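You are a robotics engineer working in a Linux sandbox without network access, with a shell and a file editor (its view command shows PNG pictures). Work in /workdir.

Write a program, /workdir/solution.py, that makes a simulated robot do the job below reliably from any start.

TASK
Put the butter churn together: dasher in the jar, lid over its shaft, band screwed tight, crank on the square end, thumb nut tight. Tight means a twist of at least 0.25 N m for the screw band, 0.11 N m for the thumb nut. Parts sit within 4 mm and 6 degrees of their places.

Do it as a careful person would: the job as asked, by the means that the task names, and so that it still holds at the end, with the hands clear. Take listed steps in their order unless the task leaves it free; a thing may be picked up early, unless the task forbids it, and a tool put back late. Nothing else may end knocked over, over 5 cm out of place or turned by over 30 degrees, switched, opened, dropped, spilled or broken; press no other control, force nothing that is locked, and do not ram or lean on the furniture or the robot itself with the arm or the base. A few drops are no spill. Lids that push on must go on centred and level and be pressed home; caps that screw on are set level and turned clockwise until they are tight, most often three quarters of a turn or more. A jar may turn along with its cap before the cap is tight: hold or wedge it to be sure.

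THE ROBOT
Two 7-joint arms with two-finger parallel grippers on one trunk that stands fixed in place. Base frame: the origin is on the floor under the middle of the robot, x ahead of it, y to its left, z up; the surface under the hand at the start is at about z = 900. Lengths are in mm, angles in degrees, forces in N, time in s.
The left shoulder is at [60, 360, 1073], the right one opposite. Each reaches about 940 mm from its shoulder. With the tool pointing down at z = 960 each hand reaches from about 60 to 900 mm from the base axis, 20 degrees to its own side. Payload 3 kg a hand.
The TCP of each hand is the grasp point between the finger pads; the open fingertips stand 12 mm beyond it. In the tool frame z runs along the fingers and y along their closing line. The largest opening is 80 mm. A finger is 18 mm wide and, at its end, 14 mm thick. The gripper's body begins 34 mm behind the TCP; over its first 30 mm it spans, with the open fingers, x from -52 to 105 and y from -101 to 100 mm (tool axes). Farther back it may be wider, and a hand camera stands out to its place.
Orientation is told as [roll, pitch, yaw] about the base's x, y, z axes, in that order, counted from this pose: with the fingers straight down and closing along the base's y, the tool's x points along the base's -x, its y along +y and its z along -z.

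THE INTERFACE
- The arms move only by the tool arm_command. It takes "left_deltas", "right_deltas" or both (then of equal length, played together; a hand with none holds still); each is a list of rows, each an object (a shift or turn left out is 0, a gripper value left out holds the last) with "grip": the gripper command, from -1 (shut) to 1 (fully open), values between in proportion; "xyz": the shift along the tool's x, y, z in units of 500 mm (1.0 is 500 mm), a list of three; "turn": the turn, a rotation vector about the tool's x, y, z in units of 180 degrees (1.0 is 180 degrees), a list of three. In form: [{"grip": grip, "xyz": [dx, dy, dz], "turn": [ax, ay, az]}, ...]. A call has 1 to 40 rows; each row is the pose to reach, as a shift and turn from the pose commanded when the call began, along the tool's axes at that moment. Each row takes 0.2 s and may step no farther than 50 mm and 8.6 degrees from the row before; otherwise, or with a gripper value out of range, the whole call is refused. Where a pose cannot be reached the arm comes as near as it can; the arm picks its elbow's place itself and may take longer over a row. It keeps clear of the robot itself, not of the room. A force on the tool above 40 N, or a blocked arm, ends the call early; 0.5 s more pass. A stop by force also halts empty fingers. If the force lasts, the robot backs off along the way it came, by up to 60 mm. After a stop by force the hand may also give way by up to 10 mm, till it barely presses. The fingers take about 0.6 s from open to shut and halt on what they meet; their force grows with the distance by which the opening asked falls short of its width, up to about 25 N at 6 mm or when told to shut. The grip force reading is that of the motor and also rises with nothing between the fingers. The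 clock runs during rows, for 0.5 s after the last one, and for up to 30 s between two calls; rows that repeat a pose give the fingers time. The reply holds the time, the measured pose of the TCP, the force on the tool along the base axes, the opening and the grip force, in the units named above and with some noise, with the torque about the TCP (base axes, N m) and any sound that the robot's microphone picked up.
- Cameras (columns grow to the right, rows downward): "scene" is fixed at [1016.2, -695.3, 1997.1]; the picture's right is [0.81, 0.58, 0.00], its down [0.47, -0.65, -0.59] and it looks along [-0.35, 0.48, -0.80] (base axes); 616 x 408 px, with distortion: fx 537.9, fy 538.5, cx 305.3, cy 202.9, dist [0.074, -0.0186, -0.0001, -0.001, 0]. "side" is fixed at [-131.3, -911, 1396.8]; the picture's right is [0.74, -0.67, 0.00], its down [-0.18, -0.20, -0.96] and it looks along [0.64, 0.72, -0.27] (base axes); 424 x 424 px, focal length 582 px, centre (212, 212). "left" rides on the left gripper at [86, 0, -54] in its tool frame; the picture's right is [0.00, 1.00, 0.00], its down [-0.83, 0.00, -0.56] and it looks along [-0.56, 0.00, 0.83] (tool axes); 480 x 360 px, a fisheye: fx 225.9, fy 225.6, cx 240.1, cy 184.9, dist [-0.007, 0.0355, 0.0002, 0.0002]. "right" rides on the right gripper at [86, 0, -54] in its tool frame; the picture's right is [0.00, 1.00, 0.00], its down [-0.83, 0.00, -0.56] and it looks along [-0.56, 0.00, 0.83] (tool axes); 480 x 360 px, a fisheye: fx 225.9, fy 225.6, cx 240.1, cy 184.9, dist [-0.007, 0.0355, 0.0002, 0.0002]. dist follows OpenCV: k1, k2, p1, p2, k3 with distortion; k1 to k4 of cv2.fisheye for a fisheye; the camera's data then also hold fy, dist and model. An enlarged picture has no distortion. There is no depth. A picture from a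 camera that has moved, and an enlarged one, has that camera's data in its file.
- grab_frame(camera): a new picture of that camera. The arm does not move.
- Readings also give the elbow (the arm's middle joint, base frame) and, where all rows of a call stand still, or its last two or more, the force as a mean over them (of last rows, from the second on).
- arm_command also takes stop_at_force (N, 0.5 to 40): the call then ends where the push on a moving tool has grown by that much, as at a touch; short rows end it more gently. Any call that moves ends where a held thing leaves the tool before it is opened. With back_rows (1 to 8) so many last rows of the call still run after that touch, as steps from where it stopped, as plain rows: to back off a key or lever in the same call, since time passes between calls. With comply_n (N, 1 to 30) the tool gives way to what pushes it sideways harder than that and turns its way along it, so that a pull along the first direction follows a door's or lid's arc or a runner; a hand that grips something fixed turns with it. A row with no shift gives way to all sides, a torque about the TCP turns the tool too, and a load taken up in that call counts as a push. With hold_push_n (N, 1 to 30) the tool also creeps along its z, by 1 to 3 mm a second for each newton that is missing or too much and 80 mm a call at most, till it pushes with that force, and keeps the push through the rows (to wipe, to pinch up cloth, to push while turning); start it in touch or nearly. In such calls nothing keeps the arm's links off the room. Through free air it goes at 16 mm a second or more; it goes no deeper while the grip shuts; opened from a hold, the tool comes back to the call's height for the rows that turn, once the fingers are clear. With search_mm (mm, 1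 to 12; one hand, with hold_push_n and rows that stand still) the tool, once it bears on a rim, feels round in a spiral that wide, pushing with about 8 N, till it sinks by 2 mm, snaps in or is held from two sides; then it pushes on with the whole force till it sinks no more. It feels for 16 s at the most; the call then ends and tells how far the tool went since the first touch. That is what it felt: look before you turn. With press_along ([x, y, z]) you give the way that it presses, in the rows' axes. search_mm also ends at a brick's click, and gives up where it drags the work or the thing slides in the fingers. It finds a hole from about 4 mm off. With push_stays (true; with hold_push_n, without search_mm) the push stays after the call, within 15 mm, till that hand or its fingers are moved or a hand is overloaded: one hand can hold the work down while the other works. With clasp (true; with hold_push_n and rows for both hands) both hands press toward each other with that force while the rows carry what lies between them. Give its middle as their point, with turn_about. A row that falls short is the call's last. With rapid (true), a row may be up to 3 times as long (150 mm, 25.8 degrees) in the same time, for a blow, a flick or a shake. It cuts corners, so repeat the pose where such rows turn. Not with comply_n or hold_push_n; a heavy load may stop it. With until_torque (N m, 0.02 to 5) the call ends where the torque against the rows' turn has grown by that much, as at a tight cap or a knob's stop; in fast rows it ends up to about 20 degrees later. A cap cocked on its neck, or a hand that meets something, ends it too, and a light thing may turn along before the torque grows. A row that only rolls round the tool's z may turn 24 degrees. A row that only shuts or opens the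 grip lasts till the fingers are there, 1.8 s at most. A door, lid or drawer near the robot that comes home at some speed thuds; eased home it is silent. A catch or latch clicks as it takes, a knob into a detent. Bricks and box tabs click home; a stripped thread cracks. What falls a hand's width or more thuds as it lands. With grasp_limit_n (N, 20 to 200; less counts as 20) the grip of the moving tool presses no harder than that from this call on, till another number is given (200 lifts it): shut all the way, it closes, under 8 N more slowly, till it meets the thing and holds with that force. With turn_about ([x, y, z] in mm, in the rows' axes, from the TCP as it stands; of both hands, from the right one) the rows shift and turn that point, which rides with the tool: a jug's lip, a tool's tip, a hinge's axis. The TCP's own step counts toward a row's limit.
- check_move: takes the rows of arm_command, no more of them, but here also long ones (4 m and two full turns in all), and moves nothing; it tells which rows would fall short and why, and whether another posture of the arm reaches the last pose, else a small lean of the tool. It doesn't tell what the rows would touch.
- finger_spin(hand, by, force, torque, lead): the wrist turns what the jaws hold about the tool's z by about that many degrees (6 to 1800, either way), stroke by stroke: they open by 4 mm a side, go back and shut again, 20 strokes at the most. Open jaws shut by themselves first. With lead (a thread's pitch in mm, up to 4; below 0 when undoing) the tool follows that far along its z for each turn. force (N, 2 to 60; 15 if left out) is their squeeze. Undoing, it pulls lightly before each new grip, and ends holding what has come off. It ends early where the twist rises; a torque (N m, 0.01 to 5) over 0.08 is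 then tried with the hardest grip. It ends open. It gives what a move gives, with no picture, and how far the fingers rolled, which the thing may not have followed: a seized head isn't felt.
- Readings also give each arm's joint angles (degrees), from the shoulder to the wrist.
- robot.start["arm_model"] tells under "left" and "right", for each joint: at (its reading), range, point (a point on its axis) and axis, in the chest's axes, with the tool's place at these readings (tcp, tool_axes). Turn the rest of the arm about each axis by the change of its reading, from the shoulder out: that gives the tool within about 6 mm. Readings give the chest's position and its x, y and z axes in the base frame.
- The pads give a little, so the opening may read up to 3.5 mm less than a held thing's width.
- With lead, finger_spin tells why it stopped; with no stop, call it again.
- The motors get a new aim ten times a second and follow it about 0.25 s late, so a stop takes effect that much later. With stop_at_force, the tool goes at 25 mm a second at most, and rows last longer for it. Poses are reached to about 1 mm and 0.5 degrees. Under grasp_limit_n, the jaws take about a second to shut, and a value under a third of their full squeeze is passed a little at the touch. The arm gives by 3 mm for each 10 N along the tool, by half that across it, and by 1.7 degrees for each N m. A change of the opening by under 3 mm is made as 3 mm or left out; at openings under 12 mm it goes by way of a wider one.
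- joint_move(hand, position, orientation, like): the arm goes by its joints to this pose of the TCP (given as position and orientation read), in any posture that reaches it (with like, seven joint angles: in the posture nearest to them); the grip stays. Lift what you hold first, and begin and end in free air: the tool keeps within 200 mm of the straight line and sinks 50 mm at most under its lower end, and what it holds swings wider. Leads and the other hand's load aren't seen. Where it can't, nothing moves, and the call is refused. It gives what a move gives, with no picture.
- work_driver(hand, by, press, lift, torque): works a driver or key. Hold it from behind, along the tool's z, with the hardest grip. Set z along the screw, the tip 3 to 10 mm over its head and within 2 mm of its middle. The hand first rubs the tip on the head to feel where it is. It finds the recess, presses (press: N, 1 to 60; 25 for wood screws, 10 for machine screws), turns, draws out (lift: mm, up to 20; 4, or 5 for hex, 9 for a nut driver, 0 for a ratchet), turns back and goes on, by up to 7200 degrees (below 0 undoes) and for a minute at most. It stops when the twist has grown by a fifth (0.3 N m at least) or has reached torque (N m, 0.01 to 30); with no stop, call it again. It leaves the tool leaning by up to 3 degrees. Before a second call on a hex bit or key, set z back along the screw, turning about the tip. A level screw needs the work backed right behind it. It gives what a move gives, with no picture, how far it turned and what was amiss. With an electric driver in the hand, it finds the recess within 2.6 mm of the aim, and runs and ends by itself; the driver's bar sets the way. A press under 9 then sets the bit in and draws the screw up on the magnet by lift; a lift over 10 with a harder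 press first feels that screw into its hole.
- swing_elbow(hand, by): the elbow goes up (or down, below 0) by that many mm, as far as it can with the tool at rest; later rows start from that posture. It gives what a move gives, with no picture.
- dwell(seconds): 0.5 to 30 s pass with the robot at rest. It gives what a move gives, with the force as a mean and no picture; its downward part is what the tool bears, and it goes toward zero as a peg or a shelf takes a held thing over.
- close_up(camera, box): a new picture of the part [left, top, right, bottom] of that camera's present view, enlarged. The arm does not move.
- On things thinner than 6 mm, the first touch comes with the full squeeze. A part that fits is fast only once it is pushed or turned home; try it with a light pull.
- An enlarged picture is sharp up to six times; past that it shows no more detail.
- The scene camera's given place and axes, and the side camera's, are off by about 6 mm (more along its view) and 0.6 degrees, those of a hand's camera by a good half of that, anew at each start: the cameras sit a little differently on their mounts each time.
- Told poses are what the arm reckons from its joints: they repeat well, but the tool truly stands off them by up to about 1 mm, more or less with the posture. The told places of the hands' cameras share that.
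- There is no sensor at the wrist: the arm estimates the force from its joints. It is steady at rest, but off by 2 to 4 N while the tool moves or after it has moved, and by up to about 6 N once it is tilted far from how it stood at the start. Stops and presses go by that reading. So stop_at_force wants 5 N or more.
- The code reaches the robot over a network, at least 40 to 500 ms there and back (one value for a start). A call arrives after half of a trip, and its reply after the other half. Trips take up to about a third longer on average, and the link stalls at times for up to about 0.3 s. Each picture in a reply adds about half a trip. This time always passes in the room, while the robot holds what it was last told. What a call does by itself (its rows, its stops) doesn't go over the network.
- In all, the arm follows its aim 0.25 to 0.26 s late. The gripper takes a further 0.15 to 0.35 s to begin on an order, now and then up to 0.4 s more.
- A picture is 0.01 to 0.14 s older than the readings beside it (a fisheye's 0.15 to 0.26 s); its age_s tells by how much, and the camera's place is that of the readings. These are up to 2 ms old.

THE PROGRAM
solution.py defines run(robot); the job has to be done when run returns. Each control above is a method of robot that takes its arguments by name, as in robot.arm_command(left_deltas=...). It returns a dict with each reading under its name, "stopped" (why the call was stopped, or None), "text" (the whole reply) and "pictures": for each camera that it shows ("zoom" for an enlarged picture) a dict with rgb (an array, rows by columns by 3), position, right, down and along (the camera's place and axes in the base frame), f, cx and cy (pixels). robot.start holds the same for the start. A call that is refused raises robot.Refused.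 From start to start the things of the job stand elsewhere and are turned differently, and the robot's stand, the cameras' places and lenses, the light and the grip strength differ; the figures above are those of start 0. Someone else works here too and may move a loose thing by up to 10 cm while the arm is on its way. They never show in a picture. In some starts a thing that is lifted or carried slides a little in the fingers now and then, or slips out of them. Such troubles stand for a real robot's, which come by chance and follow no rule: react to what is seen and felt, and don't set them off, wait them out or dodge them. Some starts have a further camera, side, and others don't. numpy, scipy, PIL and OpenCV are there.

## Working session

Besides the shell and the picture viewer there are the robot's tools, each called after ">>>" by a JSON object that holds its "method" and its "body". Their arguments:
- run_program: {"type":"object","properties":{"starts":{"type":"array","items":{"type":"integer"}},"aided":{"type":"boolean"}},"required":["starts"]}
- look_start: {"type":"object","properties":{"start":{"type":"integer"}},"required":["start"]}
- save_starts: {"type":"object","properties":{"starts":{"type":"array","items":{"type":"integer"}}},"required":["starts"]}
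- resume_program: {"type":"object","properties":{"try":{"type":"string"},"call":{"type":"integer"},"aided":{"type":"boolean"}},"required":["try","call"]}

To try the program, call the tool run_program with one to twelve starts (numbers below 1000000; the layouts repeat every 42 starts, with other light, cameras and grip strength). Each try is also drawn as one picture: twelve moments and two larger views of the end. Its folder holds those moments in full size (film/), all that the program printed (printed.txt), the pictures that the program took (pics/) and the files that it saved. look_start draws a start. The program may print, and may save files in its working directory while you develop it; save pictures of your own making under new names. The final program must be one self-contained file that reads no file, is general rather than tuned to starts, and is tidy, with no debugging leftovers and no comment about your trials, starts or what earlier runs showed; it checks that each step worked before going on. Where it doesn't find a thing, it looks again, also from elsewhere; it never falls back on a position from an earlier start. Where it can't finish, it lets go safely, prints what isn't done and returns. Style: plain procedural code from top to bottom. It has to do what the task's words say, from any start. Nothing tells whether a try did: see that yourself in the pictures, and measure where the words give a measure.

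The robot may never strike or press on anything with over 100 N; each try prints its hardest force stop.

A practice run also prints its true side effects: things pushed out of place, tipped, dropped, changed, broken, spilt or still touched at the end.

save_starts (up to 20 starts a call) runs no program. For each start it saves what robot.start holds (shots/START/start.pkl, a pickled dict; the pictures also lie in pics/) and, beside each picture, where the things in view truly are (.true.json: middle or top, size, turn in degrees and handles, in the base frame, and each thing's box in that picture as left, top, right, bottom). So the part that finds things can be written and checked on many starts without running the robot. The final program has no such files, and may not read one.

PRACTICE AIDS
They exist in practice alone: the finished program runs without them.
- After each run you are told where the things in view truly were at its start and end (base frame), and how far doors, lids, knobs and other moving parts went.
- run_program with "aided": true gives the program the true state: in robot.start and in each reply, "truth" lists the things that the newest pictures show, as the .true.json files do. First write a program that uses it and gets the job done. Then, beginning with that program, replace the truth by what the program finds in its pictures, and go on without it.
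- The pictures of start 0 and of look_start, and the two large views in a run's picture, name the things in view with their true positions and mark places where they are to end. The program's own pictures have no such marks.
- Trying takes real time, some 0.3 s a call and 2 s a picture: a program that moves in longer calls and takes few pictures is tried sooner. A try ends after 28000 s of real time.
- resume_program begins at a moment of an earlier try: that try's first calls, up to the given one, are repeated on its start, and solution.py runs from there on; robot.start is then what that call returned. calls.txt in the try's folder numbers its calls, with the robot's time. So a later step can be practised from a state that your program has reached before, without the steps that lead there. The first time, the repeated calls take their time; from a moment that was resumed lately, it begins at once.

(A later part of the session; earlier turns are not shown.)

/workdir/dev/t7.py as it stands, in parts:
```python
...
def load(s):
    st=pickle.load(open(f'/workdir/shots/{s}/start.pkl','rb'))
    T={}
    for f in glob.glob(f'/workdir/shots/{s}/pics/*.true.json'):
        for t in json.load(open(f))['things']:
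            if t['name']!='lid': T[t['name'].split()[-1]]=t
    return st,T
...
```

```bash
cd /workdir/dev && cat scene.py plan.py
```

```text
# ---------------------------------------------------------------- the counter and what stands on it

CELL = 4.0
CORNER = np.array([320.0, -640.0])
CELLS = (200, 320)
LAYERS = 28

# What a part looks like from afar: rings of one colour, each as (colour, radius, height).
MARKS = {
    'jar': [('edge', 29.3, 150), ('edge', 46, 112), ('edge', 30, 141), ('bare', 62, 0), ('bare', 14, 150)],
    'dasher': [('gold', 0, 20), ('gold', 0, 60), ('gold', 0, 112), ('gold', 0, 150), ('bare', 36, 150), ('bare', 50, 0)],
    'lid': [('red', 4, 20), ('pale', 23, 6), ('bare', 46, 0)],
    'band': [('gold', 30, 14), ('bare', 9, 0), ('bare', 52, 0)],
    'crank': [('red', 4, 6), ('bare', 26, 0)],
    'nut': [('gold', 4, 6), ('bare', 24, 0), ('bare', 12, 60)],
}


def cell_points(height, stride=1):
    x, y = np.meshgrid(*(c + CELL * np.arange(0, n, stride) for c, n in zip(CORNER, CELLS)), indexing='ij')
    return np.stack([x, y, np.full(x.shape, STATE['floor'] + height)], -1)


def above(value, limit, width):
    return 0.5 + 0.5 * np.tanh((value - limit) / width)


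def open_pixels(view):
    """Which pixels of a fisheye picture show the room, rather than the hand or what it holds."""
    h, w = view['rgb'].shape[:2]
    uv = np.stack(np.meshgrid(np.arange(1.0, w, 3), np.arange(1.0, h, 3)), -1).reshape(-1, 2)
    flat = (uv - view['c']) / view['f']
    angle = np.linspace(0, 1.5, 100)
    angle = np.interp(np.linalg.norm(flat, axis=1), bent(angle, view['dist']), angle)[:, None]
    clear = unblocked(view, apply(view['T'], 400 * np.c_[unit(flat) * np.sin(angle), np.cos(angle)])) & in_picture(view, uv)
    return cv2.resize(ndimage.minimum_filter(clear.reshape(h // 3, w // 3), 3).astype(np.float32), (w, h))


def colours(view):
    """For each pixel: whether it shows the room, and how much it is of the bare counter, of brass or wood, red, pale, on an edge."""
    if 'colours' not in view:
        shown, rgb = open_pixels(view), cv2.GaussianBlur(view['rgb'].astype(np.float32), (0, 0), 0.6)
        uv = project(view, cell_points(0, 3)[13:])
        ground = sample(rgb, uv[sample(shown, uv) > 0.5])
        ground = np.median(ground[ground.sum(1) <= np.percentile(ground.sum(1), 50)], 0)
        r, g, b = np.moveaxis(np.log((rgb + 8) / (ground + 8)), 2, 0)
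        gold, red = above(g - b, 0.08, 0.08) * above(g, 0.45, 0.25), above(r - g, 0.35, 0.15) * above(r, 0.45, 0.25)
        plain = (1 - gold) * (1 - red)
        maps = {'shown': 1, 'bare': plain * above(-g, -0.85, 0.2), 'gold': gold, 'red': red, 'pale': plain * above(g, 0.6, 0.4),
                'edge': above(ndimage.gaussian_gradient_magnitude(view['tone'].mean(2), 0.8), 0.035, 0.025)}
        maps['clear'] = ndimage.minimum_filter(maps['bare'], 3) > 0.75
        view['colours'] = {name: (shown * values).astype(np.float32) for name, values in maps.items()}
    return view['colours']


def colour_sums(views, names, points):
    """For each of these colours, its sum over the views at these points."""
    pixels = [project(view, points) for view in views]
    return [sum(sample(colours(view)[name], uv) for view, uv in zip(views, pixels)) for name in names]


def likely_places(views, name):
    """For each cell, how well the colours around it agree with this part standing there."""
    score = np.ones(CELLS)
    for colour, radius, height in MARKS[name]:
        total, shown = colour_sums(views, (colour, 'shown'), cell_points(height))
        steps = np.arange(-int(radius / CELL) - 1, int(radius / CELL) + 2)
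        ring = np.maximum(1 - abs(np.hypot(*np.meshgrid(steps, steps)) - radius / CELL), 0)
        score *= cv2.filter2D(total, -1, ring / ring.sum()) / (cv2.filter2D(shown, -1, ring / ring.sum()) + 0.3)
    return score


def on_map(cells, points):
    """The values that a map of the counter has under these points."""
    return sample(cells.astype(np.float32), ((points[..., :2] - CORNER) / CELL)[..., ::-1])


def map_counter(views):
    """Find where the counter is and what space over it is taken.

    Space is free where the bare counter is seen through it. The rest is taken where it hides counter that is known
    to be bare, or where it reaches all the way down.
    """
    bare, gold, red, shown = colour_sums(views, ('bare', 'gold', 'red', 'shown'), cell_points(0))
    patches = ndimage.label(ndimage.binary_opening(gold + red < 0.3 * shown - 0.4, iterations=4))[0]
    counter = np.maximum.accumulate(patches == np.bincount(patches[patches > 0]).argmax(), 0)
    STATE['counter'] = cv2.morphologyEx(counter.astype(np.uint8), cv2.MORPH_CLOSE, np.ones((1, 45))) > 0
    bare = (bare > 0.5 * shown + 0.5) & STATE['counter']
    points = np.stack([cell_points(2 * CELL * (k + 1), 2) for k in range(LAYERS)], 2)
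    clear, hiding, shown = np.zeros((3,) + points.shape[:-1])
    for view in views:
        eye, uv = view['T'][:3, 3], project(view, points)
        behind = eye + (points - eye) * (STATE['floor'] - eye[2]) / (points[..., 2:] - eye[2])
        clear += sample(colours(view)['clear'], uv)
        shown += sample(colours(view)['shown'], uv)
        hiding += (sample(colours(view)['shown'] - colours(view)['bare'], uv) > 0.6) * on_map(bare, behind)
    unseen = (clear < 0.7) & STATE['counter'][::2, ::2, None]
    lumps = ndimage.label(np.minimum.accumulate(unseen, 2) | (unseen & (hiding > 2.5)), np.ones((3, 3, 3)))[0]
    sure = (lumps > 0) & (np.bincount(lumps.ravel())[lumps] > 15)
    STATE['taken'] = ndimage.binary_dilation(sure, iterations=14, mask=(clear < 0.3 + 0.12 * shown) & ((shown > 7.5) | (hiding > 2.5)))


def find(views, name, tries=6):
    """The places where the views show this part standing, best first, each as (score, pose)."""
    score = likely_places(views, name) * (ndimage.distance_transform_edt(STATE['counter']) > 3)
    score *= score == ndimage.maximum_filter(score, 9)
    found = []
    for k in np.argsort(-score.ravel())[:tries]:
        place = cell_points(0).reshape(-1, 3)[k]
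        near = [view for view in views if sample(colours(view)['shown'], project(view, place[None]))[0] > 0.5]
        near = sorted(near, key=lambda view: np.linalg.norm(view['T'][:3, 3] - place))[:6]
        turns = range(0, {'crank': 360, 'dasher': 90}.get(name, 1), 12)
        T = search(near, SHAPES[name], [pose(place, spin('z', a)) for a in turns], grid([12, 12, 0], 3), 3)[0]
        T, edges = search(near, SHAPES[name], [T @ pose(R=spin('z', a)) for a in (-5, 0, 5)], grid([3, 3, 0], 1), 1)
        found.append((edges, score.ravel()[k], T))
    return sorted(found, key=lambda f: -f[0] * f[1] ** 0.5)


# ---------------------------------------------------------------- planning

PARKED = {'left': np.array([380.0, 500, 1230, -45, 0, 0]), 'right': np.array([380.0, -500, 1230, 45, 0, 0])}
EASY_POSTURE = [-24.0, -40.0, 0.0, 130.0, 0.0, 90.0, -69.0]
LEANS = (0, -15, -30, -42, 15, 25)
CRUISE = 265.0

# Where a part is gripped: the middle of the pads in the part's frame, and the part's width there.
GRIPS = {'dasher': [(0, 0, 165, 10)], 'lid': [(0, 0, 27, 21.8)], 'band': [(0, 0, 11, 67.4)],
         'crank': [(0, 0, 9, 20), (55.3, 0, 29, 17)], 'nut': [(0, 0, 9, 20.5)]}

# Where a part goes: the part that guides it, and over that one's foot the heights at which it enters and is seated.
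SEATS = {'dasher': ('jar', 150, 6.7), 'lid': ('dasher', 197.5, 137.9), 'band': ('lid', 59.6, -2.8),
         'crank': ('dasher', 197.5, 172.6), 'nut': ('dasher', 197.5, 192.5)}


def opening_for(width):
    return min(80.0, width + 22)


def obstacles(without=(), extra=np.zeros((0, 3))):
    """A search tree of all that stands on the counter, but for the parts named."""
    parts = [apply(P, surface(SHAPES[name], 6)) for name, P in STATE['parts'].items() if name not in without]
    return cKDTree(np.vstack([STATE['clutter'], extra] + parts))


def placed(stances, points):
    T = pose_of(stances)
    return points @ T[..., :3, :3].swapaxes(-1, -2) + T[..., None, :3, 3]


def room(tree, points, enough=30.0):
    """For each row of points, the least distance from an obstacle."""
    return tree.query(points, distance_upper_bound=enough)[0].min(tuple(range(1, points.ndim - 1)), initial=enough)


def arm_room(tree, hand, q):
    """For each row of joint angles, how far the forearm and the wrist stay from the obstacles."""
    R, p, joints, _ = links(hand, q)
    forearm = joints[:, 3:4] + np.linspace(0.3, 1, 8)[:, None] * (joints[:, 4:5] - joints[:, 3:4])
    return room(tree, np.concatenate([forearm, (p[:, None] - np.array([[270], [320]]) * R[:, None, :, 2])], 1), 90) - 60


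def between(a, b, count):
    return a[:, None] + np.linspace(0, 1, count)[:, None] * (b - a)[:, None]


def strain(clearance, ease):
    """What speaks against a way of moving: little room, or little ease in the joints."""
    cost = (30 - np.minimum(clearance, 30)) ** 2 / 20 + (25 - np.minimum(ease, 25)) ** 2 / 30
    return np.where((clearance < STATE['margin']) | (ease < 2), np.inf, cost)


def cheapest(cost, count):
    order = np.argsort(cost, kind='stable')[:count]
    return order[np.isfinite(cost[order])]


def grip_pose(centre, yaw, lean, ground):
    """The tool pose with the middle of the pads at centre, or as much higher as keeps the fingertips off the ground."""
    a = np.radians(abs(lean))
    z = max(centre[2], ground + 2.5 + 9 * (np.cos(a) + np.sin(a)) - 1.2 * np.sin(2 * a))
    return pose_of([centre[0], centre[1], z, yaw, lean, 0]) @ pose([0, 0, -3])


def at_height(stances, z):
    return np.c_[stances[:, :2], np.broadcast_to(z, len(stances)), stances[:, 3:]]


def from_park(hand, corners):
    """The joint angles at the corners of routes that begin at the parking place, and the ease of each route."""
    routes = np.stack([np.tile(PARKED[hand], (len(corners[0]), 1))] + corners, 1)
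    q, ease = follow(hand, STATE['postures'][hand], routes)
    return q, ease[:, -1]


def ways_in(name, grip):
    """Clear ways of taking a part by this grip: the tool poses at the grip and where the approach begins, and the room on the way."""
    P, body = STATE['parts'][name], hand_points()
    centre, own = apply(P, grip[:3]), apply(P, surface(SHAPES[name], 6))
    if 20 < tilt_of(P) < 160:
        yaws = np.degrees(np.arctan2(P[1, 2], P[0, 2])) + np.array([0, 180])
    elif name == 'crank' and grip[0] == 0:
        yaws = yaw_of(P) + np.array([-10, 0, 10, 170, 180, 190])
    else:
        yaws = range(0, 360, 15)
    ground = max(STATE['floor'], own[:, 2].min())
    tree = obstacles([name], own[np.linalg.norm(own - centre, axis=1) > 45])
    holds = [grip_pose(centre, yaw, lean, ground) for yaw in yaws for lean in LEANS]
    holds = stance_of('left', np.array([T for T in holds if apply(T, body)[:, 2].min() > STATE['floor'] + 5]))
    points = hand_points(opening_for(grip[3]))
    holds = holds[room(tree, placed(holds, points)) >= STATE['margin']]
    if not len(holds):
        return None
    slants = np.repeat([0, 40, -40, 70, -70], len(holds))
    holds = np.tile(holds, (5, 1))
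    starts = holds + 110 * np.c_[(pose_of(np.c_[holds[:, :4], slants, 0 * slants])[:, :3, 2] * -1), np.zeros((len(holds), 3))]
    path = np.concatenate([between(holds, starts, 5), between(starts, at_height(starts, STATE['floor'] + CRUISE), 5)[:, 1:]], 1)
    eyes = placed(starts, STATE['cameras']['left'][None, :3, 3])[:, 0]
    sight = room(obstacles([name]), between(eyes, np.tile(centre, (len(eyes), 1)), 12)[:, :-2])
    return pose_of(holds), pose_of(starts), np.minimum(room(tree, placed(path, points)), sight), 0.03 * abs(slants)


def ways_to_take(name, grip):
    """For each hand, the easiest few ways of taking a part at each lean, as (hand, cost, hold, start, joint angles)."""
    ways, found = [], ways_in(name, grip)
    for hand in HANDS if found else ():
        holds, starts, clearance, cost = found
        hold, start = stance_of(hand, holds), stance_of(hand, starts)
        q, ease = from_park(hand, [at_height(start, np.maximum(start[:, 2], STATE['floor'] + CRUISE)), start, hold])
        total = cost + 0.1 * abs(hold[:, 4]) + strain(np.minimum(clearance, arm_room(obstacles(), hand, q[:, -1])), ease)
        for lean in LEANS:
            ways += [(hand, total[k], hold[k], start[k], q[k, 1]) for k in cheapest(np.where(abs(hold[:, 4] - lean) < 1, total, np.inf), 5)]
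    return ways


def look_pose(T):
    """The tool pose drawn back from T, so that the camera sees what lies under the held part."""
    return pose(T[:3, 3] - 45 * unit(T[:3, 0] * [1, 1, 0]) + [0, 0, 20], T[:3, :3])


def plan_carry(name, grips, goals, entry, leans, onto_churn):
    """The easiest way to bring a part to one of the goals, from so far above it and with a lean in this range, or None."""
    plans, tree, beside = [], obstacles([name]), obstacles([name, 'dasher'] if onto_churn else [name])
    for grip in grips:
        ways = ways_to_take(name, grip)
        for hand in HANDS:
            options = [(way, goal, goal @ inv(STATE['parts'][name]) @ pose_of(way[2])) for way in ways if way[0] == hand for goal in goals]
            options = [option for option in options if leans[0] <= stance_of(hand, option[2])[4] <= leans[1]]
            if not options:
                continue
            cost, hold, start, q = (np.array([option[0][k] for option in options]) for k in range(1, 5))
            seat = stance_of(hand, np.array([option[2] for option in options]))
            over = at_height(seat, seat[:, 2] + entry + 10)
            look = stance_of(hand, np.array([look_pose(T) for T in pose_of(over)]))
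            high = at_height(start, np.maximum(start[:, 2], look[:, 2]))
            q, ease = follow(hand, q, np.stack([start, high, look, over, seat], 1))
            cost = cost + 0.01 * abs(seat[:, 3] - hold[:, 3]) + 0.002 * np.linalg.norm(look[:, :2] - high[:, :2], axis=1)
            for k in cheapest(cost + strain(30, ease[:, -1]), 60):
                load = apply(inv(pose_of(hold[k])) @ STATE['parts'][name], surface(SHAPES[name]))
                trip = np.concatenate([between(a[k:k + 1], b[k:k + 1], n) for a, b, n in ((hold, start, 4), (start, high, 4), (high, look, 14))], 1)
                clearance = min(room(tree, placed(trip[:, 1:], np.vstack([load, hand_points(grip[3])])))[0], arm_room(tree, hand, q[k, -1:])[0],
                                room(beside, placed(between(over[k:k + 1], seat[k:k + 1], 3), hand_points()))[0])
                plans.append({'cost': cost[k] + strain(clearance, ease[k, -1]), 'hand': hand, 'grip': grip, 'goal': options[k][1],
                              'route': pose_of([start[k], hold[k], high[k], look[k], over[k], seat[k]]), 'dbg': (clearance, ease[k, -1])})
    plans = [plan for plan in plans if np.isfinite(plan['cost'])]
    return min(plans, key=lambda plan: plan['cost']) if plans else None


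def plan_fitting(name):
    """A way to bring a part straight to its seat on the churn, or None."""
    guide, entry, seat = SEATS[name]
    goals = [raised(STATE['parts'][guide], seat) @ pose(R=spin('z', a)) for a in range(0, 360, 90 if name == 'crank' else 20)]
    return plan_carry(name, GRIPS[name][:1], goals, entry - seat, (-52, -40) if name == 'band' else (-45, 28), True)


def free_spots(name, count):
    """Places on the counter with room for a part and the hand, where the arms reach well and the jar is near."""
    spots = cell_points(0, 8)[ndimage.distance_transform_edt(STATE['counter'])[::8, ::8] * CELL > 60]
    clearance = room(obstacles([name]), spots[:, None] + np.arange(10, 200, 30)[:, None] * [0, 0, 1], 130)
    jar = STATE['parts']['jar'][:3, 3]
    worker = min(HANDS, key=lambda hand: np.linalg.norm(jar - shoulder(hand)))
    far = [np.linalg.norm(spots[:, :2] - shoulder(hand)[:2], axis=1) for hand in HANDS]
    cost = (np.where(clearance > 60, 2 * (130 - clearance), np.inf) + np.maximum(far[HANDS.index(worker)] - 700, 0) * 2
            + 0.2 * np.linalg.norm(spots - STATE['parts'][name][:3, 3], axis=1))
    chosen = []
    for k in cheapest(cost, len(cost)):
        if len(chosen) < count and all(np.linalg.norm(spots[k] - other) > 70 for other in chosen):
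            chosen.append(spots[k])
    return chosen, worker


def plan_relay(name):
    """A way to set a part down upright at a place from where it can be fitted, or None."""
    spots, worker = free_spots(name, 4)
    for spot in spots:
        goals = [pose(spot, spin('z', bearing(worker, spot) + a)) for a in range(0, 360, 180 if name == 'crank' else 30)]
        for entry in (15, 210):
            plan = plan_carry(name, GRIPS[name], goals, entry, (-52, 28), False)
            if plan:
                return plan
    return None
```

```bash
cd /workdir/dev && cat t20.py t23.py t24.py xp.py dbg.py t13.py; echo ------; cat e27.py e7.py e14.py e19.py e20.py e23.py e25.py
```

```text
exec(open('/workdir/dev/dbg.py').read()); exec(open('/workdir/dev/scene.py').read())
import time
STATE['floor']=901.5
S=[0,2,3,5,8,9,12,15,17,18,25,28]
def foot(name,T):
    t=T[name]; p=np.r_[t['centre'][:2],901.5]; R=spin('z',t['yaw'])
    if name=='crank': p=p-27.5*R[:,0]
    return pose(p,R)
def data(s):
    d=f'/workdir/runs/032_start{s}/'; T,m=pickle.load(open(d+'truth.pkl','rb'))
    return T,[LV(f) for f in sorted(glob.glob(d+'v*_survey.pkl'))]
if __name__=='__main__':
  for s in S:
    T,V=data(s); t=time.time(); o=''
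    for name in MARKS:
        sc=likely_places(V,name); P=cell_points(0)
        d=np.linalg.norm(P-foot(name,T)[:3,3],axis=-1)
        k=np.unravel_index(np.argmax(sc*(d<70)),CELLS); k2=np.unravel_index(np.argmax(sc*(d>70)),CELLS)
        o+=f' {name} {sc[k]:.2f}({d[k]:.0f})/{sc[k2]:.2f}'
    print(s,o,'%.1fs'%(time.time()-t))
__name__='x'; exec(open('/workdir/dev/t20.py').read()); exec(open('/workdir/dev/arm.py').read()); exec(open('/workdir/dev/plan.py').read())
def setup(s):
    st=pickle.load(open(f'/workdir/shots/{s}/start.pkl','rb'))
    STATE.update(arms=st['arm_model'],chest=pose(st['chest position'],np.array(st['chest axes']).T),margin=10)
    STATE['cameras']={h:pose([86,0,-54]) for h in HANDS}
    STATE['postures']={h:follow(h,np.array(EASY_POSTURE),np.array([[PARKED[h]]*6]))[0][0,-1] for h in HANDS}
    T,V=data(s); f=f'/tmp/map{s}.pkl'
    if not os.path.exists(f): map_counter(V); pickle.dump((STATE['taken'],STATE['counter']),open(f,'wb'))
    STATE['taken'],STATE['counter']=pickle.load(open(f,'rb'))
    STATE['parts']={n:foot(n,T) for n in SHAPES}
    pts=np.stack([cell_points(2*CELL*(k+1),2) for k in range(LAYERS)],2)[STATE['taken']]
    own=cKDTree(np.vstack([apply(P,surface(SHAPES[n],6)) for n,P in STATE['parts'].items()]))
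    STATE['clutter']=pts[own.query(pts)[0]>22]
if len(sys.argv)>1 and sys.argv[1]=='go':
  for s in [int(a) for a in sys.argv[2:]] or S:
    setup(s); J=STATE['parts']['jar']; print('start',s,J[:2,3],[int(np.linalg.norm(J[:2,3]-shoulder(h)[:2])) for h in HANDS],len(STATE['clutter']))
    for name in SEATS:
        t=time.time(); p=plan_fitting(name)
        if not p:
            p=plan_relay(name)
            if p:
                r=stance_of(p['hand'],p['route']); print(f"   RELAY {name} {p['hand']} {p['grip']} cost {p['cost']:.1f} pick {r[1,:5].round()} via {(r[0]-r[1])[:3].round()} to {r[-1,:5].round()} over {r[3,2]:.0f}",np.round(p['dbg'])); STATE['parts'][name]=p['goal']
                p=plan_fitting(name)
        if p: r=stance_of(p['hand'],p['route']); print(f"  {name:6s} {p['hand']:5s} cost {p['cost']:.1f} pick {r[1,:5].round()} via {(r[0]-r[1])[:3].round()} place yaw {r[-1,3]:.0f}",np.round(p['dbg']),'%.1fs'%(time.time()-t)); STATE['parts'][name]=p['goal']
        else: print('  ',name,'NONE',STATE['parts'][name][:2,3]); g,e,z=SEATS[name]; STATE['parts'][name]=raised(STATE['parts'][g],z)
import sys; A=sys.argv[1:]; sys.argv=['x']
exec(open('/workdir/dev/t23.py').read())
for a in A:
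    s,name=a.split(':'); setup(int(s))
    for n in SEATS:
        if n==name: break
        g,e,z=SEATS[n]; STATE['parts'][n]=raised(STATE['parts'][g],z)
    P=STATE['parts'][name]; print(a,P[:2,3],'jar',STATE['parts']['jar'][:2,3])
    C=STATE['clutter']; d=np.linalg.norm(C[:,:2]-P[:2,3],axis=1)
    for z0,z1 in((900,950),(950,1020),(1020,1075),(1075,1200)):
        m=(C[:,2]>z0)&(C[:,2]<=z1); k=np.argmin(np.where(m,d,1e9)); print('   nearest',(C[k]-P[:3,3]).round(),end='')
    print()
    for grip in GRIPS[name]:
        f=ways_in(name,grip)
        if not f: print('  no holds'); continue
        h,st,c,_=f; hs=stance_of('left',h); k=np.argsort(-c)[:4]
        print('  holds',len(h)//5,'ok paths',(c>=10).sum(),'best',[(hs[i,3:5].round().tolist(),round(c[i])) for i in k],'ways',[(w[0][0],round(w[1])) for w in ways_to_take(name,grip)][:8])
    print('  spots',[p[:2].tolist() for p in free_spots(name,4)[0]])

import pickle, types
np.set_printoptions(suppress=True, linewidth=170, precision=2)
def aim(p, yaw=0.0, lean=0.0): return pose_of(np.r_[p, yaw, lean, 0])
def say(tag, hand):
    r = STATE['read']
    print(tag, 't', r['time_s'], r[hand + '_position'], stance_of(hand, tool(hand))[3:].round(1), 'F', r[hand + '_force'], 'M', r[hand + '_moment'], 'w', r[hand + '_grip_width'], r[hand + '_grip_force'], (r['stopped'] or '')[:110])
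    x = [l for l in r['text'].split('\n') if not l.startswith(('left_', 'right_', 'chest', 'time_s', 'left joints', 'right joints', 'truth', 'stopped', 'stops so'))]
    if x: print('   TEXT', x)
def truth(r=None):
    r = r or act('grab_frame', camera='scene')
    return {t['name'].split()[-1]: t for t in r['truth'] if t['name'] != 'lid'}
def tell(names=None):
    T = truth()
    print('   TRUTH', ' '.join(f"{k}{[int(x) for x in T[k]['centre']]}y{T[k]['yaw']:.0f}t{T[k]['tilt']}" for k in (names or SHAPES) if k in T))
MID = {'jar': (0, 0, 135), 'dasher': (0, 0, 170), 'lid': (0, 0, 14), 'band': (0, 0, 8), 'crank': (25, 0, 15), 'nut': (0, 0, 7)}
RAD = {'jar': 55, 'dasher': 40, 'lid': 42, 'band': 45, 'crank': 48, 'nut': 22}
def look(hand, centre, radius, name):
    v = zoom(hand, np.array(centre, float), radius)
    STATE['n'] = STATE.get('n', 0) + 1
    pickle.dump(dict(v, tool=tool(hand), tone=None), open('v%03d_%s.pkl' % (STATE['n'], name), 'wb'))
    return v
def locate(hand, name, T, reach=8, turns=(0,), doubt=(5, 5, 0.5, 0, 0, 5), shape=None, v=None):
    shape = shape or SHAPES[name]
    v = v or look(hand, apply(T, MID[name]), RAD[name], name)
    T1, s = search([v], shape, [T @ pose(R=spin('z', a)) for a in turns], grid([reach, reach, 0], 1), 1)
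    T1, su = fit([v], shape, T1, np.array(doubt, float), prior=T1)
    print('locate', name, T1[:3, 3].round(2), 'yaw %.1f tilt %.1f score %.2f sup %.2f' % (yaw_of(T1), tilt_of(T1), s, su))
    return T1, v
def in_hand(hand, name, G, v=None):
    T = tool(hand) @ G
    v = v or look(hand, apply(T, MID[name]), RAD[name], 'h_' + name)
    T1, s = search([v], SHAPES[name], [tool(hand) @ pose(R=spin('y', a)) @ G for a in range(-12, 13, 3)], grid([6, 1, 6], 1) @ tool(hand)[:3, :3].T, 1)
    T1, su = fit([v], SHAPES[name], T1, np.array([3, 3, 3, 3, 3, 3.0]), prior=T1)
    print('in hand', name, gap(T, T1).round(2), 'score %.2f sup %.2f' % (s, su))
    return inv(tool(hand)) @ T1
def resume(robot, s):
    st = pickle.load(open('/workdir/shots/%d/start.pkl' % s, 'rb'))
    begin(types.SimpleNamespace(start=st)); STATE['robot'] = robot; STATE['read'] = robot.start
def tl(names=None):
    T = truth(STATE['read'])
    print('   truth', ' '.join(f"{k}{[int(x) for x in T[k]['centre']]}y{T[k]['yaw']:.0f}t{T[k]['tilt']}" for k in (names or SHAPES) if k in T))
def keep(v, hand, name):
    STATE['n'] = STATE.get('n', 0) + 1
    pickle.dump(dict(v, tool=tool(hand), tone=None, hand=hand, width=float(reading(hand, 'grip_width')), q={h: reading(h, 'joint angles') for h in HANDS}, tools={h: tool(h) for h in HANDS}), open('v%03d_%s.pkl' % (STATE['n'], name), 'wb'))
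    return v
import sys,pickle,glob,json,os
exec(''.join(open('/workdir/dev/'+f+'.py').read() for f in ['head','geo','shapes','vision']))
def draw(view,items,size=560,step=1.0):
    im=view['rgb'][:,:,::-1].copy(); s=size/max(im.shape[:2]); im=cv2.resize(im,None,fx=s,fy=s,interpolation=cv2.INTER_CUBIC)
    for shape,T in items:
        p,n,k=visible_edges(view,shape,T,step)
        if not len(p): continue
        for u in project(view,apply(T,p)):
            cv2.circle(im,tuple(np.round(((u+.5)*s-.5)*16).astype(int)),14,(0,255,0),-1,cv2.LINE_AA,4)
    c=np.zeros((size,size,3),np.uint8); c[:im.shape[0],:im.shape[1]]=im[:size,:size]
    return c
def sheet(ims,name,n=3):
    ims=list(ims); n=min(n,len(ims))
    while len(ims)%n: ims.append(np.zeros_like(ims[0]))
    cv2.imwrite(name,np.vstack([np.hstack(ims[i:i+n]) for i in range(0,len(ims),n)]))
def groups(view,shape,T,win=0.8):
    p,n,k=visible_edges(view,shape,T,0.7); sc=pixels_per_mm(view,apply(T,p.mean(0)))
    o,c=nearest_edges(view,project(view,apply(T,p)),n,win*sc)
    return ' '.join(f"{g:.1f}:{np.median(o[(k==g)&(c>.3)])/sc:+.2f}({(c[k==g]>.3).mean():.1f})" for g in np.unique(k) if ((k==g)&(c>.3)).sum()>2)
np.set_printoptions(suppress=True,precision=2,linewidth=170)
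def fitdims(sets,fn,dims,wins=(2,1.5,1,.8,.6,.5,.4,.3,.3),dsig=None):
    """sets: list of [views,T,doubt]"""
    names=list(dims); x=np.array([dims[k] for k in names],float); x0=x.copy(); n=len(x)
    pri=[s[1].copy() for s in sets]
    sig=np.array([(dsig or {}).get(k,2.0) for k in names])
    for win in wins:
        H=np.zeros((n+6*len(sets),)*2); b=np.zeros(len(H))
        sh=fn(**dict(zip(names,x)))
        for si,(views,T,doubt) in enumerate(sets):
            for v in views:
                eye=apply(inv(T),v['T'][:3,3]); P,W,K=outline(sh,eye,0.6)
                uv=project(v,apply(T,P)); al=project(v,apply(T,P+.1*W))-uv
                keep=~hidden(P,eye,sh)&unblocked(v,apply(T,P))&in_picture(v,uv); N=unit(al)@[[0,-1],[1,0]]
                sc=pixels_per_mm(v,apply(T,P[keep].mean(0))); span=max(win*sc,2.5)
                o,c=nearest_edges(v,uv[keep],N[keep],span)
                J=np.zeros((keep.sum(),len(H)))
                for j in range(n):
                    for e in (1e-4,-1e-4):
                        y=x.copy(); y[j]+=e; P2=outline(fn(**dict(zip(names,y))),eye,0.6)[0]
                        if len(P2)==len(P): J[:,j]=((project(v,apply(T,P2))-uv)*N).sum(1)[keep]/e; break
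                for j,e in enumerate(np.eye(6)):
                    J[:,n+6*si+j]=((project(v,apply(nudged(T,.01*e),P))-uv)*N).sum(1)[keep]*100
                J/=span; m=o/span; w=c/(1+(m/.4)**2)
                H+=J.T@(w[:,None]*J); b+=J.T@(w*m)
            S=np.diag(1/np.maximum(doubt,1e-3)**2); i=slice(n+6*si,n+6*si+6); H[i,i]+=S; b[i]+=S@gap(T,pri[si])
        H[:n,:n]+=np.diag(1/sig**2); b[:n]+=(x0-x)/sig**2
        d=np.linalg.solve(H,b); x+=d[:n]
        for si,s in enumerate(sets): s[1]=nudged(s[1],d[n+6*si:n+6*si+6])
    out=dict(zip(names,np.round(x,2).tolist())); print(out); print([s[1][:3,3].round(2) for s in sets],[round(yaw_of(s[1]),1) for s in sets])
    return fn(**out)
def LV(f):
    n,pic,C,Tt,w=pickle.load(open(glob.glob(f)[0],'rb')); v=make_view(pic,C,[(gripper_shape(w),Tt)]); v['tool']=Tt; return v
def LV(f):
    v=pickle.load(open(sorted(glob.glob(f))[0],'rb')); v['tone']=np.log(v['rgb'].astype(np.float32)+40); v['slopes']={}; return v
exec(open('/workdir/dev/dbg.py').read())
F=[f for a in sys.argv[2:] for f in sorted(glob.glob('/workdir/runs/%s*/v*.pkl'%a))]
n=int(sys.argv[1])
sheet([draw(LV(f),[],1600//n) for f in F],'/workdir/v/a.png',n)
------
SURVEY = [(480, 160, 0, 0), (450, 380, 0, 0), (660, 380, 0, 0), (660, 160, 0, 0), (700, 330, -110, -15), (760, 340, -175, -30), (790, 135, -190, -30), (590, 170, -190, -30)]
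def run(robot):
    begin(robot)
    print({k: v for k, v in act('check_move', left_deltas=[{'xyz': [-0.1, 0, 0]}, {'xyz': [-1.2, 0, 0]}]).items() if k != 'truth'})
    for k, (x, y, yaw, lean) in enumerate(SURVEY):
        ok = move_hands({'left': aim((x, y, 1200), yaw, lean), 'right': aim((x, -y, 1200), -yaw, lean)}, 40, rest=2)
        if k == 0:
            print(STATE['read'].get('pictures', {}).keys(), [calibrate(h) for h in HANDS])
        print(k, ok, STATE['read']['time_s'], [reading(h, 'joint angles').round() for h in HANDS])
        for h in HANDS:
            keep(hand_view(h, act('grab_frame', camera=h)['pictures'][h]), h, 'survey')
    T = dict(truth(robot.start), **truth()); pickle.dump((T, STATE['mounts']), open('truth.pkl', 'wb'))
    move_hands({'left': aim((380, 520, 1230), -90), 'right': aim((380, -520, 1230), 90)})
    J = np.array(T['jar']['centre']); h = 'left' if J[1] > 0 else 'right'; sg = 1 if h == 'right' else -1
    b = bearing(h, J); u = spin('z', b)[:, 0]
    for d, z, yaw, lean in ((0, 1190, b + 160 * sg, -30), (0, 1130, b + 160 * sg, -30), (-40, 1130, b + 90 * sg, 0), (-40, 1130, b, 0), (-90, 1120, b, 30)):
        ok = move(h, aim(np.r_[J[:2], z] + d * u, yaw, lean), rest=1)
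        keep(zoom(h, np.r_[J[:2], 1010], 85), h, 'jar')
def run(robot):
    resume(robot, 20)
    STATE['mounts'] = pickle.load(open('/workdir/runs/005_start20/mount.pkl', 'rb'))
    P, J, D, L = pickle.load(open('/workdir/runs/005_start20/state.pkl', 'rb'))
    h = 'right'; B = P['band']
    print(reading(h, 'joint angles'))
    g = aim(B[:3, 3] + [0, 0, 14.5], 150, -42) @ pose([0, 0, -3])
    move(h, [aim([520, -232, 1150], 100), aim([520, -232, 1150], 150, -42), raised(g, 50)], rest=1)
    print(reading(h, 'joint angles'))
    B, v = locate(h, 'band', B, doubt=(3, 3, 3, 0, 0, 0))
    g = aim(B[:3, 3] + [0, 0, 14.5], 150, -42) @ pose([0, 0, -3])
    move(h, g, step=10); jaws(h, 0); say('gripped', h)
    G = inv(tool(h)) @ B
    goal = pose([537, 13, 900], spin('z', yaw_of(B) + 25)) @ inv(G)
    move(h, [raised(g, 230), raised(goal, 215)], step=30, rest=1)
    v = look(h, apply(tool(h) @ G, MID['band']), 48, 'both')
    G = in_hand(h, 'band', G, v)
    v['blockers'].append((SHAPES['band'][:0], tool(h) @ G))
    L, v = locate(h, 'lid', pose([537, 13, 1044.5]), doubt=(3, 3, 3, 1, 1, 0))
    c = L[:3, 3]
    goal = pose([c[0], c[1], 900], spin('z', yaw_of(B) + 25)) @ inv(G)
    move(h, raised(goal, 160), step=15, rest=1)
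    v = look(h, apply(tool(h) @ G, MID['band']), 48, 'both')
    G = in_hand(h, 'band', G, v)
    L, v = locate(h, 'lid', L, doubt=(3, 3, 3, 1, 1, 0), v=v, shape=SHAPES['lid'][1:])
    c = L[:3, 3]
    goal = pose([c[0], c[1], 900], spin('z', yaw_of(B) + 25)) @ inv(G)
    move(h, raised(goal, 156)); say('over', h)
    move(h, raised(goal, 130), step=1.5, stop_at_force=6); say('seat', h)
    print('band foot', (tool(h) @ G)[:3, 3] - c)
    tell(); look(h, c, 50, 'band_on')
    for k in range(7):
        T0 = commanded(h); down = (T0[:3, :3].T @ [0, 0, -1]).tolist()
        send(h, [T0] * 4, hold_push_n=12, press_along=down); say('push', h)
        T = commanded(h)
        ok = send(h, [turned(T, c, -5 * i) for i in range(1, 19)], hold_push_n=12, press_along=down, until_torque=0.4); say('turn', h)
        print('band foot', (tool(h) @ G)[:3, 3] - c, reading(h, 'joint angles')); tell(['jar', 'dasher', 'lid', 'band'])
        act('dwell', seconds=0.5); say('dwell', h)
        jaws(h, 80); say('open', h)
        act('dwell', seconds=0.5); say('dwell', h)
        if not ok: break
        T = commanded(h); back = stance_of(h, T0)[3] - stance_of(h, T)[3]
        move(h, [turned(T, c, back * i / 6) for i in range(1, 7)]); jaws(h, 0); say('grip', h)
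    tell()
    pickle.dump((c, G), open('state.pkl', 'wb'))
def rel():
    T = truth(STATE['read']); return (T['band']['yaw'] - T['jar']['yaw'] + 180) % 360 - 180
def run(robot):
    resume(robot, 20)
    h = 'right'; c = np.array([538, 16, 0.]); act('grab_frame', camera='scene')
    move(h, raised(tool(h), 60), 80)
    for k, push in enumerate((14, 18, 22, 26)):
        c[:2] = truth(STATE['read'])['jar']['centre'][:2]
        g = aim([c[0], c[1], 1038 + 18], 160, -42) @ pose([0, 0, -3])
        if k == 0: move(h, raised(g, 90))
        move(h, raised(g, 10)); move(h, g); jaws(h, 0); say('grip', h)
        down = (g[:3, :3].T @ [0, 0, -1]).tolist()
        send(h, [g] * 4 + [turned(g, c, -2.5 * i) for i in range(1, 17)], hold_push_n=push, press_along=down); say('turn', h); tl(['jar', 'band'])
        m = reading(h, 'moment'); f = reading(h, 'force')
        jaws(h, 80); print('twist', m - reading(h, 'moment'), f - reading(h, 'force'), rel())
        move(h, raised(tool(h), 12))
def run(robot):
    resume(robot, 20)
    STATE['mounts'] = pickle.load(open('/workdir/runs/018_start20/mount.pkl', 'rb'))
    h = 'right'; act('grab_frame', camera='scene')
    G = inv(aim([0, 0, 15]))
    D = pose([540, 23, 907.5], spin('z', 0))
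    for dz in (40, 36):
        v = look(h, apply(D, [0, 0, 205]), 40, 'both')
        G = in_hand(h, 'crank', G, v)
        v['blockers'].append((SHAPES['crank'], tool(h) @ G))
        D, v = locate(h, 'dasher', D, 4, turns=range(-45, 45, 6) if dz == 40 else (0,), doubt=(3, 3, 3, 0, 0, 10), shape=TIP, v=v)
        goal = pose(apply(D, [0, 0, 172.4]), D[:3, :3]) @ inv(G)
        if dz == 40: move(h, raised(goal, dz), rest=1); tl(['dasher', 'crank'])
    move(h, [raised(goal, 29), raised(goal, -3)], step=2, stop_at_force=6, rest=1); say('seat', h); print('left', gap(goal, tool(h)))
    tl(['dasher', 'crank']); look(h, apply(D, [0, 0, 185]), 30, 'crank_on')
    pickle.dump((D, G, goal), open('state.pkl', 'wb'))
def run(robot):
    resume(robot, 20)
    STATE['mounts'] = pickle.load(open('/workdir/runs/018_start20/mount.pkl', 'rb'))
    h = 'right'; act('grab_frame', camera='scene')
    jaws(h, 36); move(h, raised(tool(h), 65)); tl(['dasher', 'crank'])
    N = pose([527, -126.4, 901.2])
    g = aim(N[:3, 3] + [0, 0, 15], 0)
    move(h, [aim([500, -126, 1165]), aim([500, -126, 980]), raised(g, 25)], 40, rest=1)
    N, v = locate(h, 'nut', N, 4, doubt=(5, 5, 3, 0, 0, 0))
    g = aim(N[:3, 3] + [0, 0, 14.5], 0)
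    move(h, g, step=15); jaws(h, 0); say('gripped', h)
    G = inv(tool(h)) @ N
    D = pose([539.2, 22.7, 909.0], spin('z', 0))
    goal = pose(apply(D, [0, 0, 197.5])) @ inv(G)
    ok = move(h, [aim([500, -126, 980]), aim([500, -126, 1150]), raised(goal, 30), raised(goal, 12)], step=30, rest=1); say('carried', h)
    if not ok: return
    for k in range(2):
        v = look(h, apply(D, [0, 0, 203]), 28, 'both')
        G = in_hand(h, 'nut', G, v)
        v['blockers'].append((SHAPES['nut'], tool(h) @ G))
        D, v = locate(h, 'dasher', D, 3, doubt=(3, 3, 3, 0, 0, 3), shape=TIP[:2] + [('round', 0, 0, 10, 172.4, 186.6, 'ts'), square(3.42, 186.6)], v=v)
        goal = pose(apply(D, [0, 0, 197.5]), (tool(h) @ G)[:3, :3] * 0 + np.eye(3)) @ inv(G)
        if k == 0: move(h, raised(goal, 9), rest=1)
    move(h, [raised(goal, 3), raised(goal, -12)], step=1.5, stop_at_force=5); say('seat', h); print('left', gap(goal, tool(h)))
    tl(['dasher', 'crank', 'nut']); look(h, apply(D, [0, 0, 195]), 30, 'nut_on')
    pickle.dump((D, G, goal), open('state.pkl', 'wb'))
def rel():
    T = truth(STATE['read'])
    if 'crank' not in T or 'nut' not in T: T = truth()
    return (T['nut']['yaw'] - T['crank']['yaw']) % 360, T['crank']['yaw'], T['crank']['tilt'], T['nut']['centre'], T['jar']['yaw']
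def roll(h, degrees, step, **o):
    rows = [{'turn': [0, 0, a / 180]} for a in np.linspace(0, degrees, int(abs(degrees) / step) + 2)[1:]]
    STATE['aims'].pop(h, None)
    return act('arm_command', **{h + '_deltas': rows}, **o)
def run(robot):
    resume(robot, 20)
    STATE['mounts'] = pickle.load(open('/workdir/runs/018_start20/mount.pkl', 'rb'))
    h = 'right'; act('grab_frame', camera='scene')
    N = pose([536.5, 26, 1097.5])
    move(h, aim(N[:3, 3] + [0, 0, 14], -70), 32); roll(h, -270, 22)
    last = rel()
    for k in range(10):
        move(h, aim(N[:3, 3] + [0, 0, 14], 200), 32, rest=1)
        N, v = locate(h, 'nut', N, 2, doubt=(3, 3, 1, 0, 0, 0))
        g = aim(N[:3, 3] + [0, 0, 13], 200); move(h, g)
        jaws(h, 0)
        send({h: [g] * 3}, hold_push_n=10)
        roll(h, 270, 22, hold_push_n=10); say('turn', h); now = rel(); print(now)
        jaws(h, 32); print('   opened', tool(h)[:3, 3])
        move(h, aim(N[:3, 3] + [0, 0, 14], -70)); roll(h, -270, 22)
        if abs((now[1] - last[1] + 180) % 360 - 180) > 30: break
        last = now
    look(h, [540, 23, 1100], 30, 'nut_on')
def rel():
    T = truth(STATE['read'])
    if 'crank' not in T or 'nut' not in T: T = truth()
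    return (T['nut']['yaw'] - T['crank']['yaw']) % 360, T['crank']['yaw'], T['jar']['yaw'], T['jar']['centre'][:2]
def run(robot):
    resume(robot, 20)
    STATE['mounts'] = pickle.load(open('/workdir/runs/018_start20/mount.pkl', 'rb'))
    h = 'right'; b = 'left'; act('grab_frame', camera='scene')
    N = pose([539.1, 23.05, 1095.5])
    move(h, aim(N[:3, 3] + [0, 0, 13], 152), 32); jaws(h, 0)
    move(h, aim(N[:3, 3] + [0, 0, 13], 125)); jaws(h, 32); print(rel())
    move(h, aim(N[:3, 3] + [0, 0, 14], 150), 32, rest=1)
    N, v = locate(h, 'nut', N, 2, doubt=(3, 3, 1, 0, 0, 0))
    k = N[:3, 3] + spin('z', 135) @ [55.3, 0, 14]
    g = aim(k, -45, 60) @ pose([0, 0, -3])
    move(b, [aim([440, 300, 1200], -45, 30), g @ pose([0, 0, -90])], 40); say('near', b); print(reading(b, 'joint angles'))
    move(b, g, step=8, stop_at_force=8); say('in', b)
    jaws(b, 21); print(rel())
    look(b, k, 60, 'knob')
    for s in range(6):
        g = aim(N[:3, 3] + [0, 0, 13], 150); move(h, g); say('back', h)
        jaws(h, 0); M = [reading(h, 'moment')[2]]; F = [reading(b, 'force')]
        for a in range(10, 31, 10):
            send({h: [g @ pose(R=spin('z', a - 5)), g @ pose(R=spin('z', a))]}); M.append(reading(h, 'moment')[2]); F.append(reading(b, 'force'))
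        say('turned', h); now = rel()
        jaws(h, 32); M.append(reading(h, 'moment')[2]); F.append(reading(b, 'force'))
        print('M', np.array(M), 'tang', np.array(F) @ spin('z', 135)[:, 1] * -0.0553, now, rel())
```

View /workdir/start0/pics/000_scene.png

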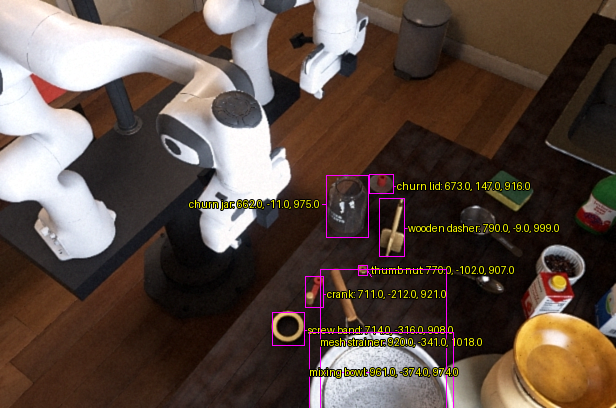

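```bash
cd /workdir/dev && ls /workdir/shots | head -50 | tr '\n' ' '; python3 - <<'E'
import json,glob,numpy as np
for s in range(30):
    f=glob.glob(f'/workdir/shots/{s}/pics/*scene*.true.json')+glob.glob(f'/workdir/shots/{s}/*scene*.true.json')
    if not f: print(s,'none'); continue
    T=json.load(open(f[0])); T=T if isinstance(T,list) else T.get('things',T)
    o=''
    for t in T:
        n=t['name'].split()[-1]
        if t['name']!='lid' and n in('jar','dasher','lid','band','crank','nut','strainer'):
            o+=f" {n[:3]}({t['centre'][0]:.0f},{t['centre'][1]:.0f})"
    print(s,o)
E
```

```text
0 1 10 11 12 13 14 15 16 17 18 19 2 20 21 22 23 24 25 26 27 28 29 3 4 5 6 7 8 9 0  jar(662,-11) das(790,-9) lid(673,147) cra(711,-212) ban(714,-316) nut(770,-102) str(920,-341)
1  jar(688,-37) das(779,82) lid(689,125) cra(809,-8) ban(757,-218) nut(706,-318)
2  jar(755,25) das(769,181) lid(773,282) cra(701,-130) ban(796,-121) nut(907,-127)
3  jar(508,197) das(586,72) lid(667,-127) cra(590,-37) ban(541,-216) nut(667,-13) str(770,-341)
4  jar(733,-99) das(651,134) lid(652,39) cra(793,65) ban(611,-108) nut(658,-260)
5  jar(762,-71) das(686,194) lid(725,82) cra(788,-281) ban(697,-225) nut(709,-351) str(920,-391)
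6  jar(669,-41) das(644,192) lid(577,89) cra(565,-7) ban(617,-189) nut(578,-115) str(820,-341)
7  jar(611,155) das(587,48) lid(603,294) cra(546,-66) ban(561,-187) nut(682,45) str(770,-241)
8  jar(649,1) das(721,129) lid(591,168) cra(738,-310) ban(735,-184) nut(746,-63) str(870,-341)
9  jar(555,68) das(644,200) lid(545,256) cra(675,84) ban(597,-171) nut(578,-47) str(770,-241)
10  jar(590,56) das(693,120) lid(649,251) cra(584,-269) ban(614,-152) nut(678,-32) str(820,-291)
11  jar(661,-7) das(647,239) lid(573,105) cra(673,-115) ban(659,-301) nut(649,103) str(820,-291)
12  jar(761,63) das(827,176) lid(742,276) cra(757,-97) ban(652,-133) nut(725,-168)
13  jar(672,7) das(731,138) lid(613,131) cra(700,-175) ban(605,-120) nut(597,-304) str(820,-341)
14  jar(592,46) das(672,161) lid(520,207) cra(698,-120) ban(583,-233) nut(534,-95) str(770,-291)
15  jar(636,-123) das(757,49) lid(662,141) cra(624,-342) ban(756,-120) nut(796,-247)
16  jar(719,-54) das(580,-92) lid(733,202) cra(639,-187) ban(632,105) nut(737,-266)
17  jar(586,279) das(701,246) lid(593,171) cra(669,-204) ban(610,13) nut(749,43) str(820,-241)
18  jar(752,45) das(809,200) lid(705,208) cra(896,-177) ban(809,-241) nut(810,-335)
19  jar(573,4) das(595,117) lid(596,-183) cra(711,-228) ban(684,-73) nut(732,13) str(820,-341)
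20  jar(537,13) das(661,24) lid(550,129) cra(606,-314) ban(547,-232) nut(527,-127) str(770,-291)
21  jar(609,13) das(739,-18) lid(562,141) cra(711,-126) ban(603,-175) nut(688,119) str(820,-291)
22  jar(645,-34) das(679,81) lid(623,-178) cra(725,-235) ban(583,-351) nut(531,-91) str(820,-391)
23  jar(709,-19) das(645,132) lid(689,-149) cra(613,-102) ban(637,-273) nut(765,-266)
24  jar(583,160) das(677,325) lid(691,158) cra(636,-4) ban(620,-93) nut(621,58) str(820,-241)
25  jar(710,81) das(793,309) lid(830,168) cra(889,13) ban(752,-49) nut(820,-130)
26  jar(620,140) das(677,0) lid(639,261) cra(582,-312) ban(699,-119) nut(574,-61) str(820,-291)
27  jar(711,1) das(688,238) lid(676,151) cra(692,-145) ban(663,-328) nut(603,-200)
28  jar(663,-98) das(574,4) lid(679,82) cra(757,-193) ban(619,-290) nut(537,-138) str(820,-391)
29  jar(695,54) das(687,306) lid(663,166) cra(728,-64) ban(639,-98) nut(745,-161) str(870,-241)
```

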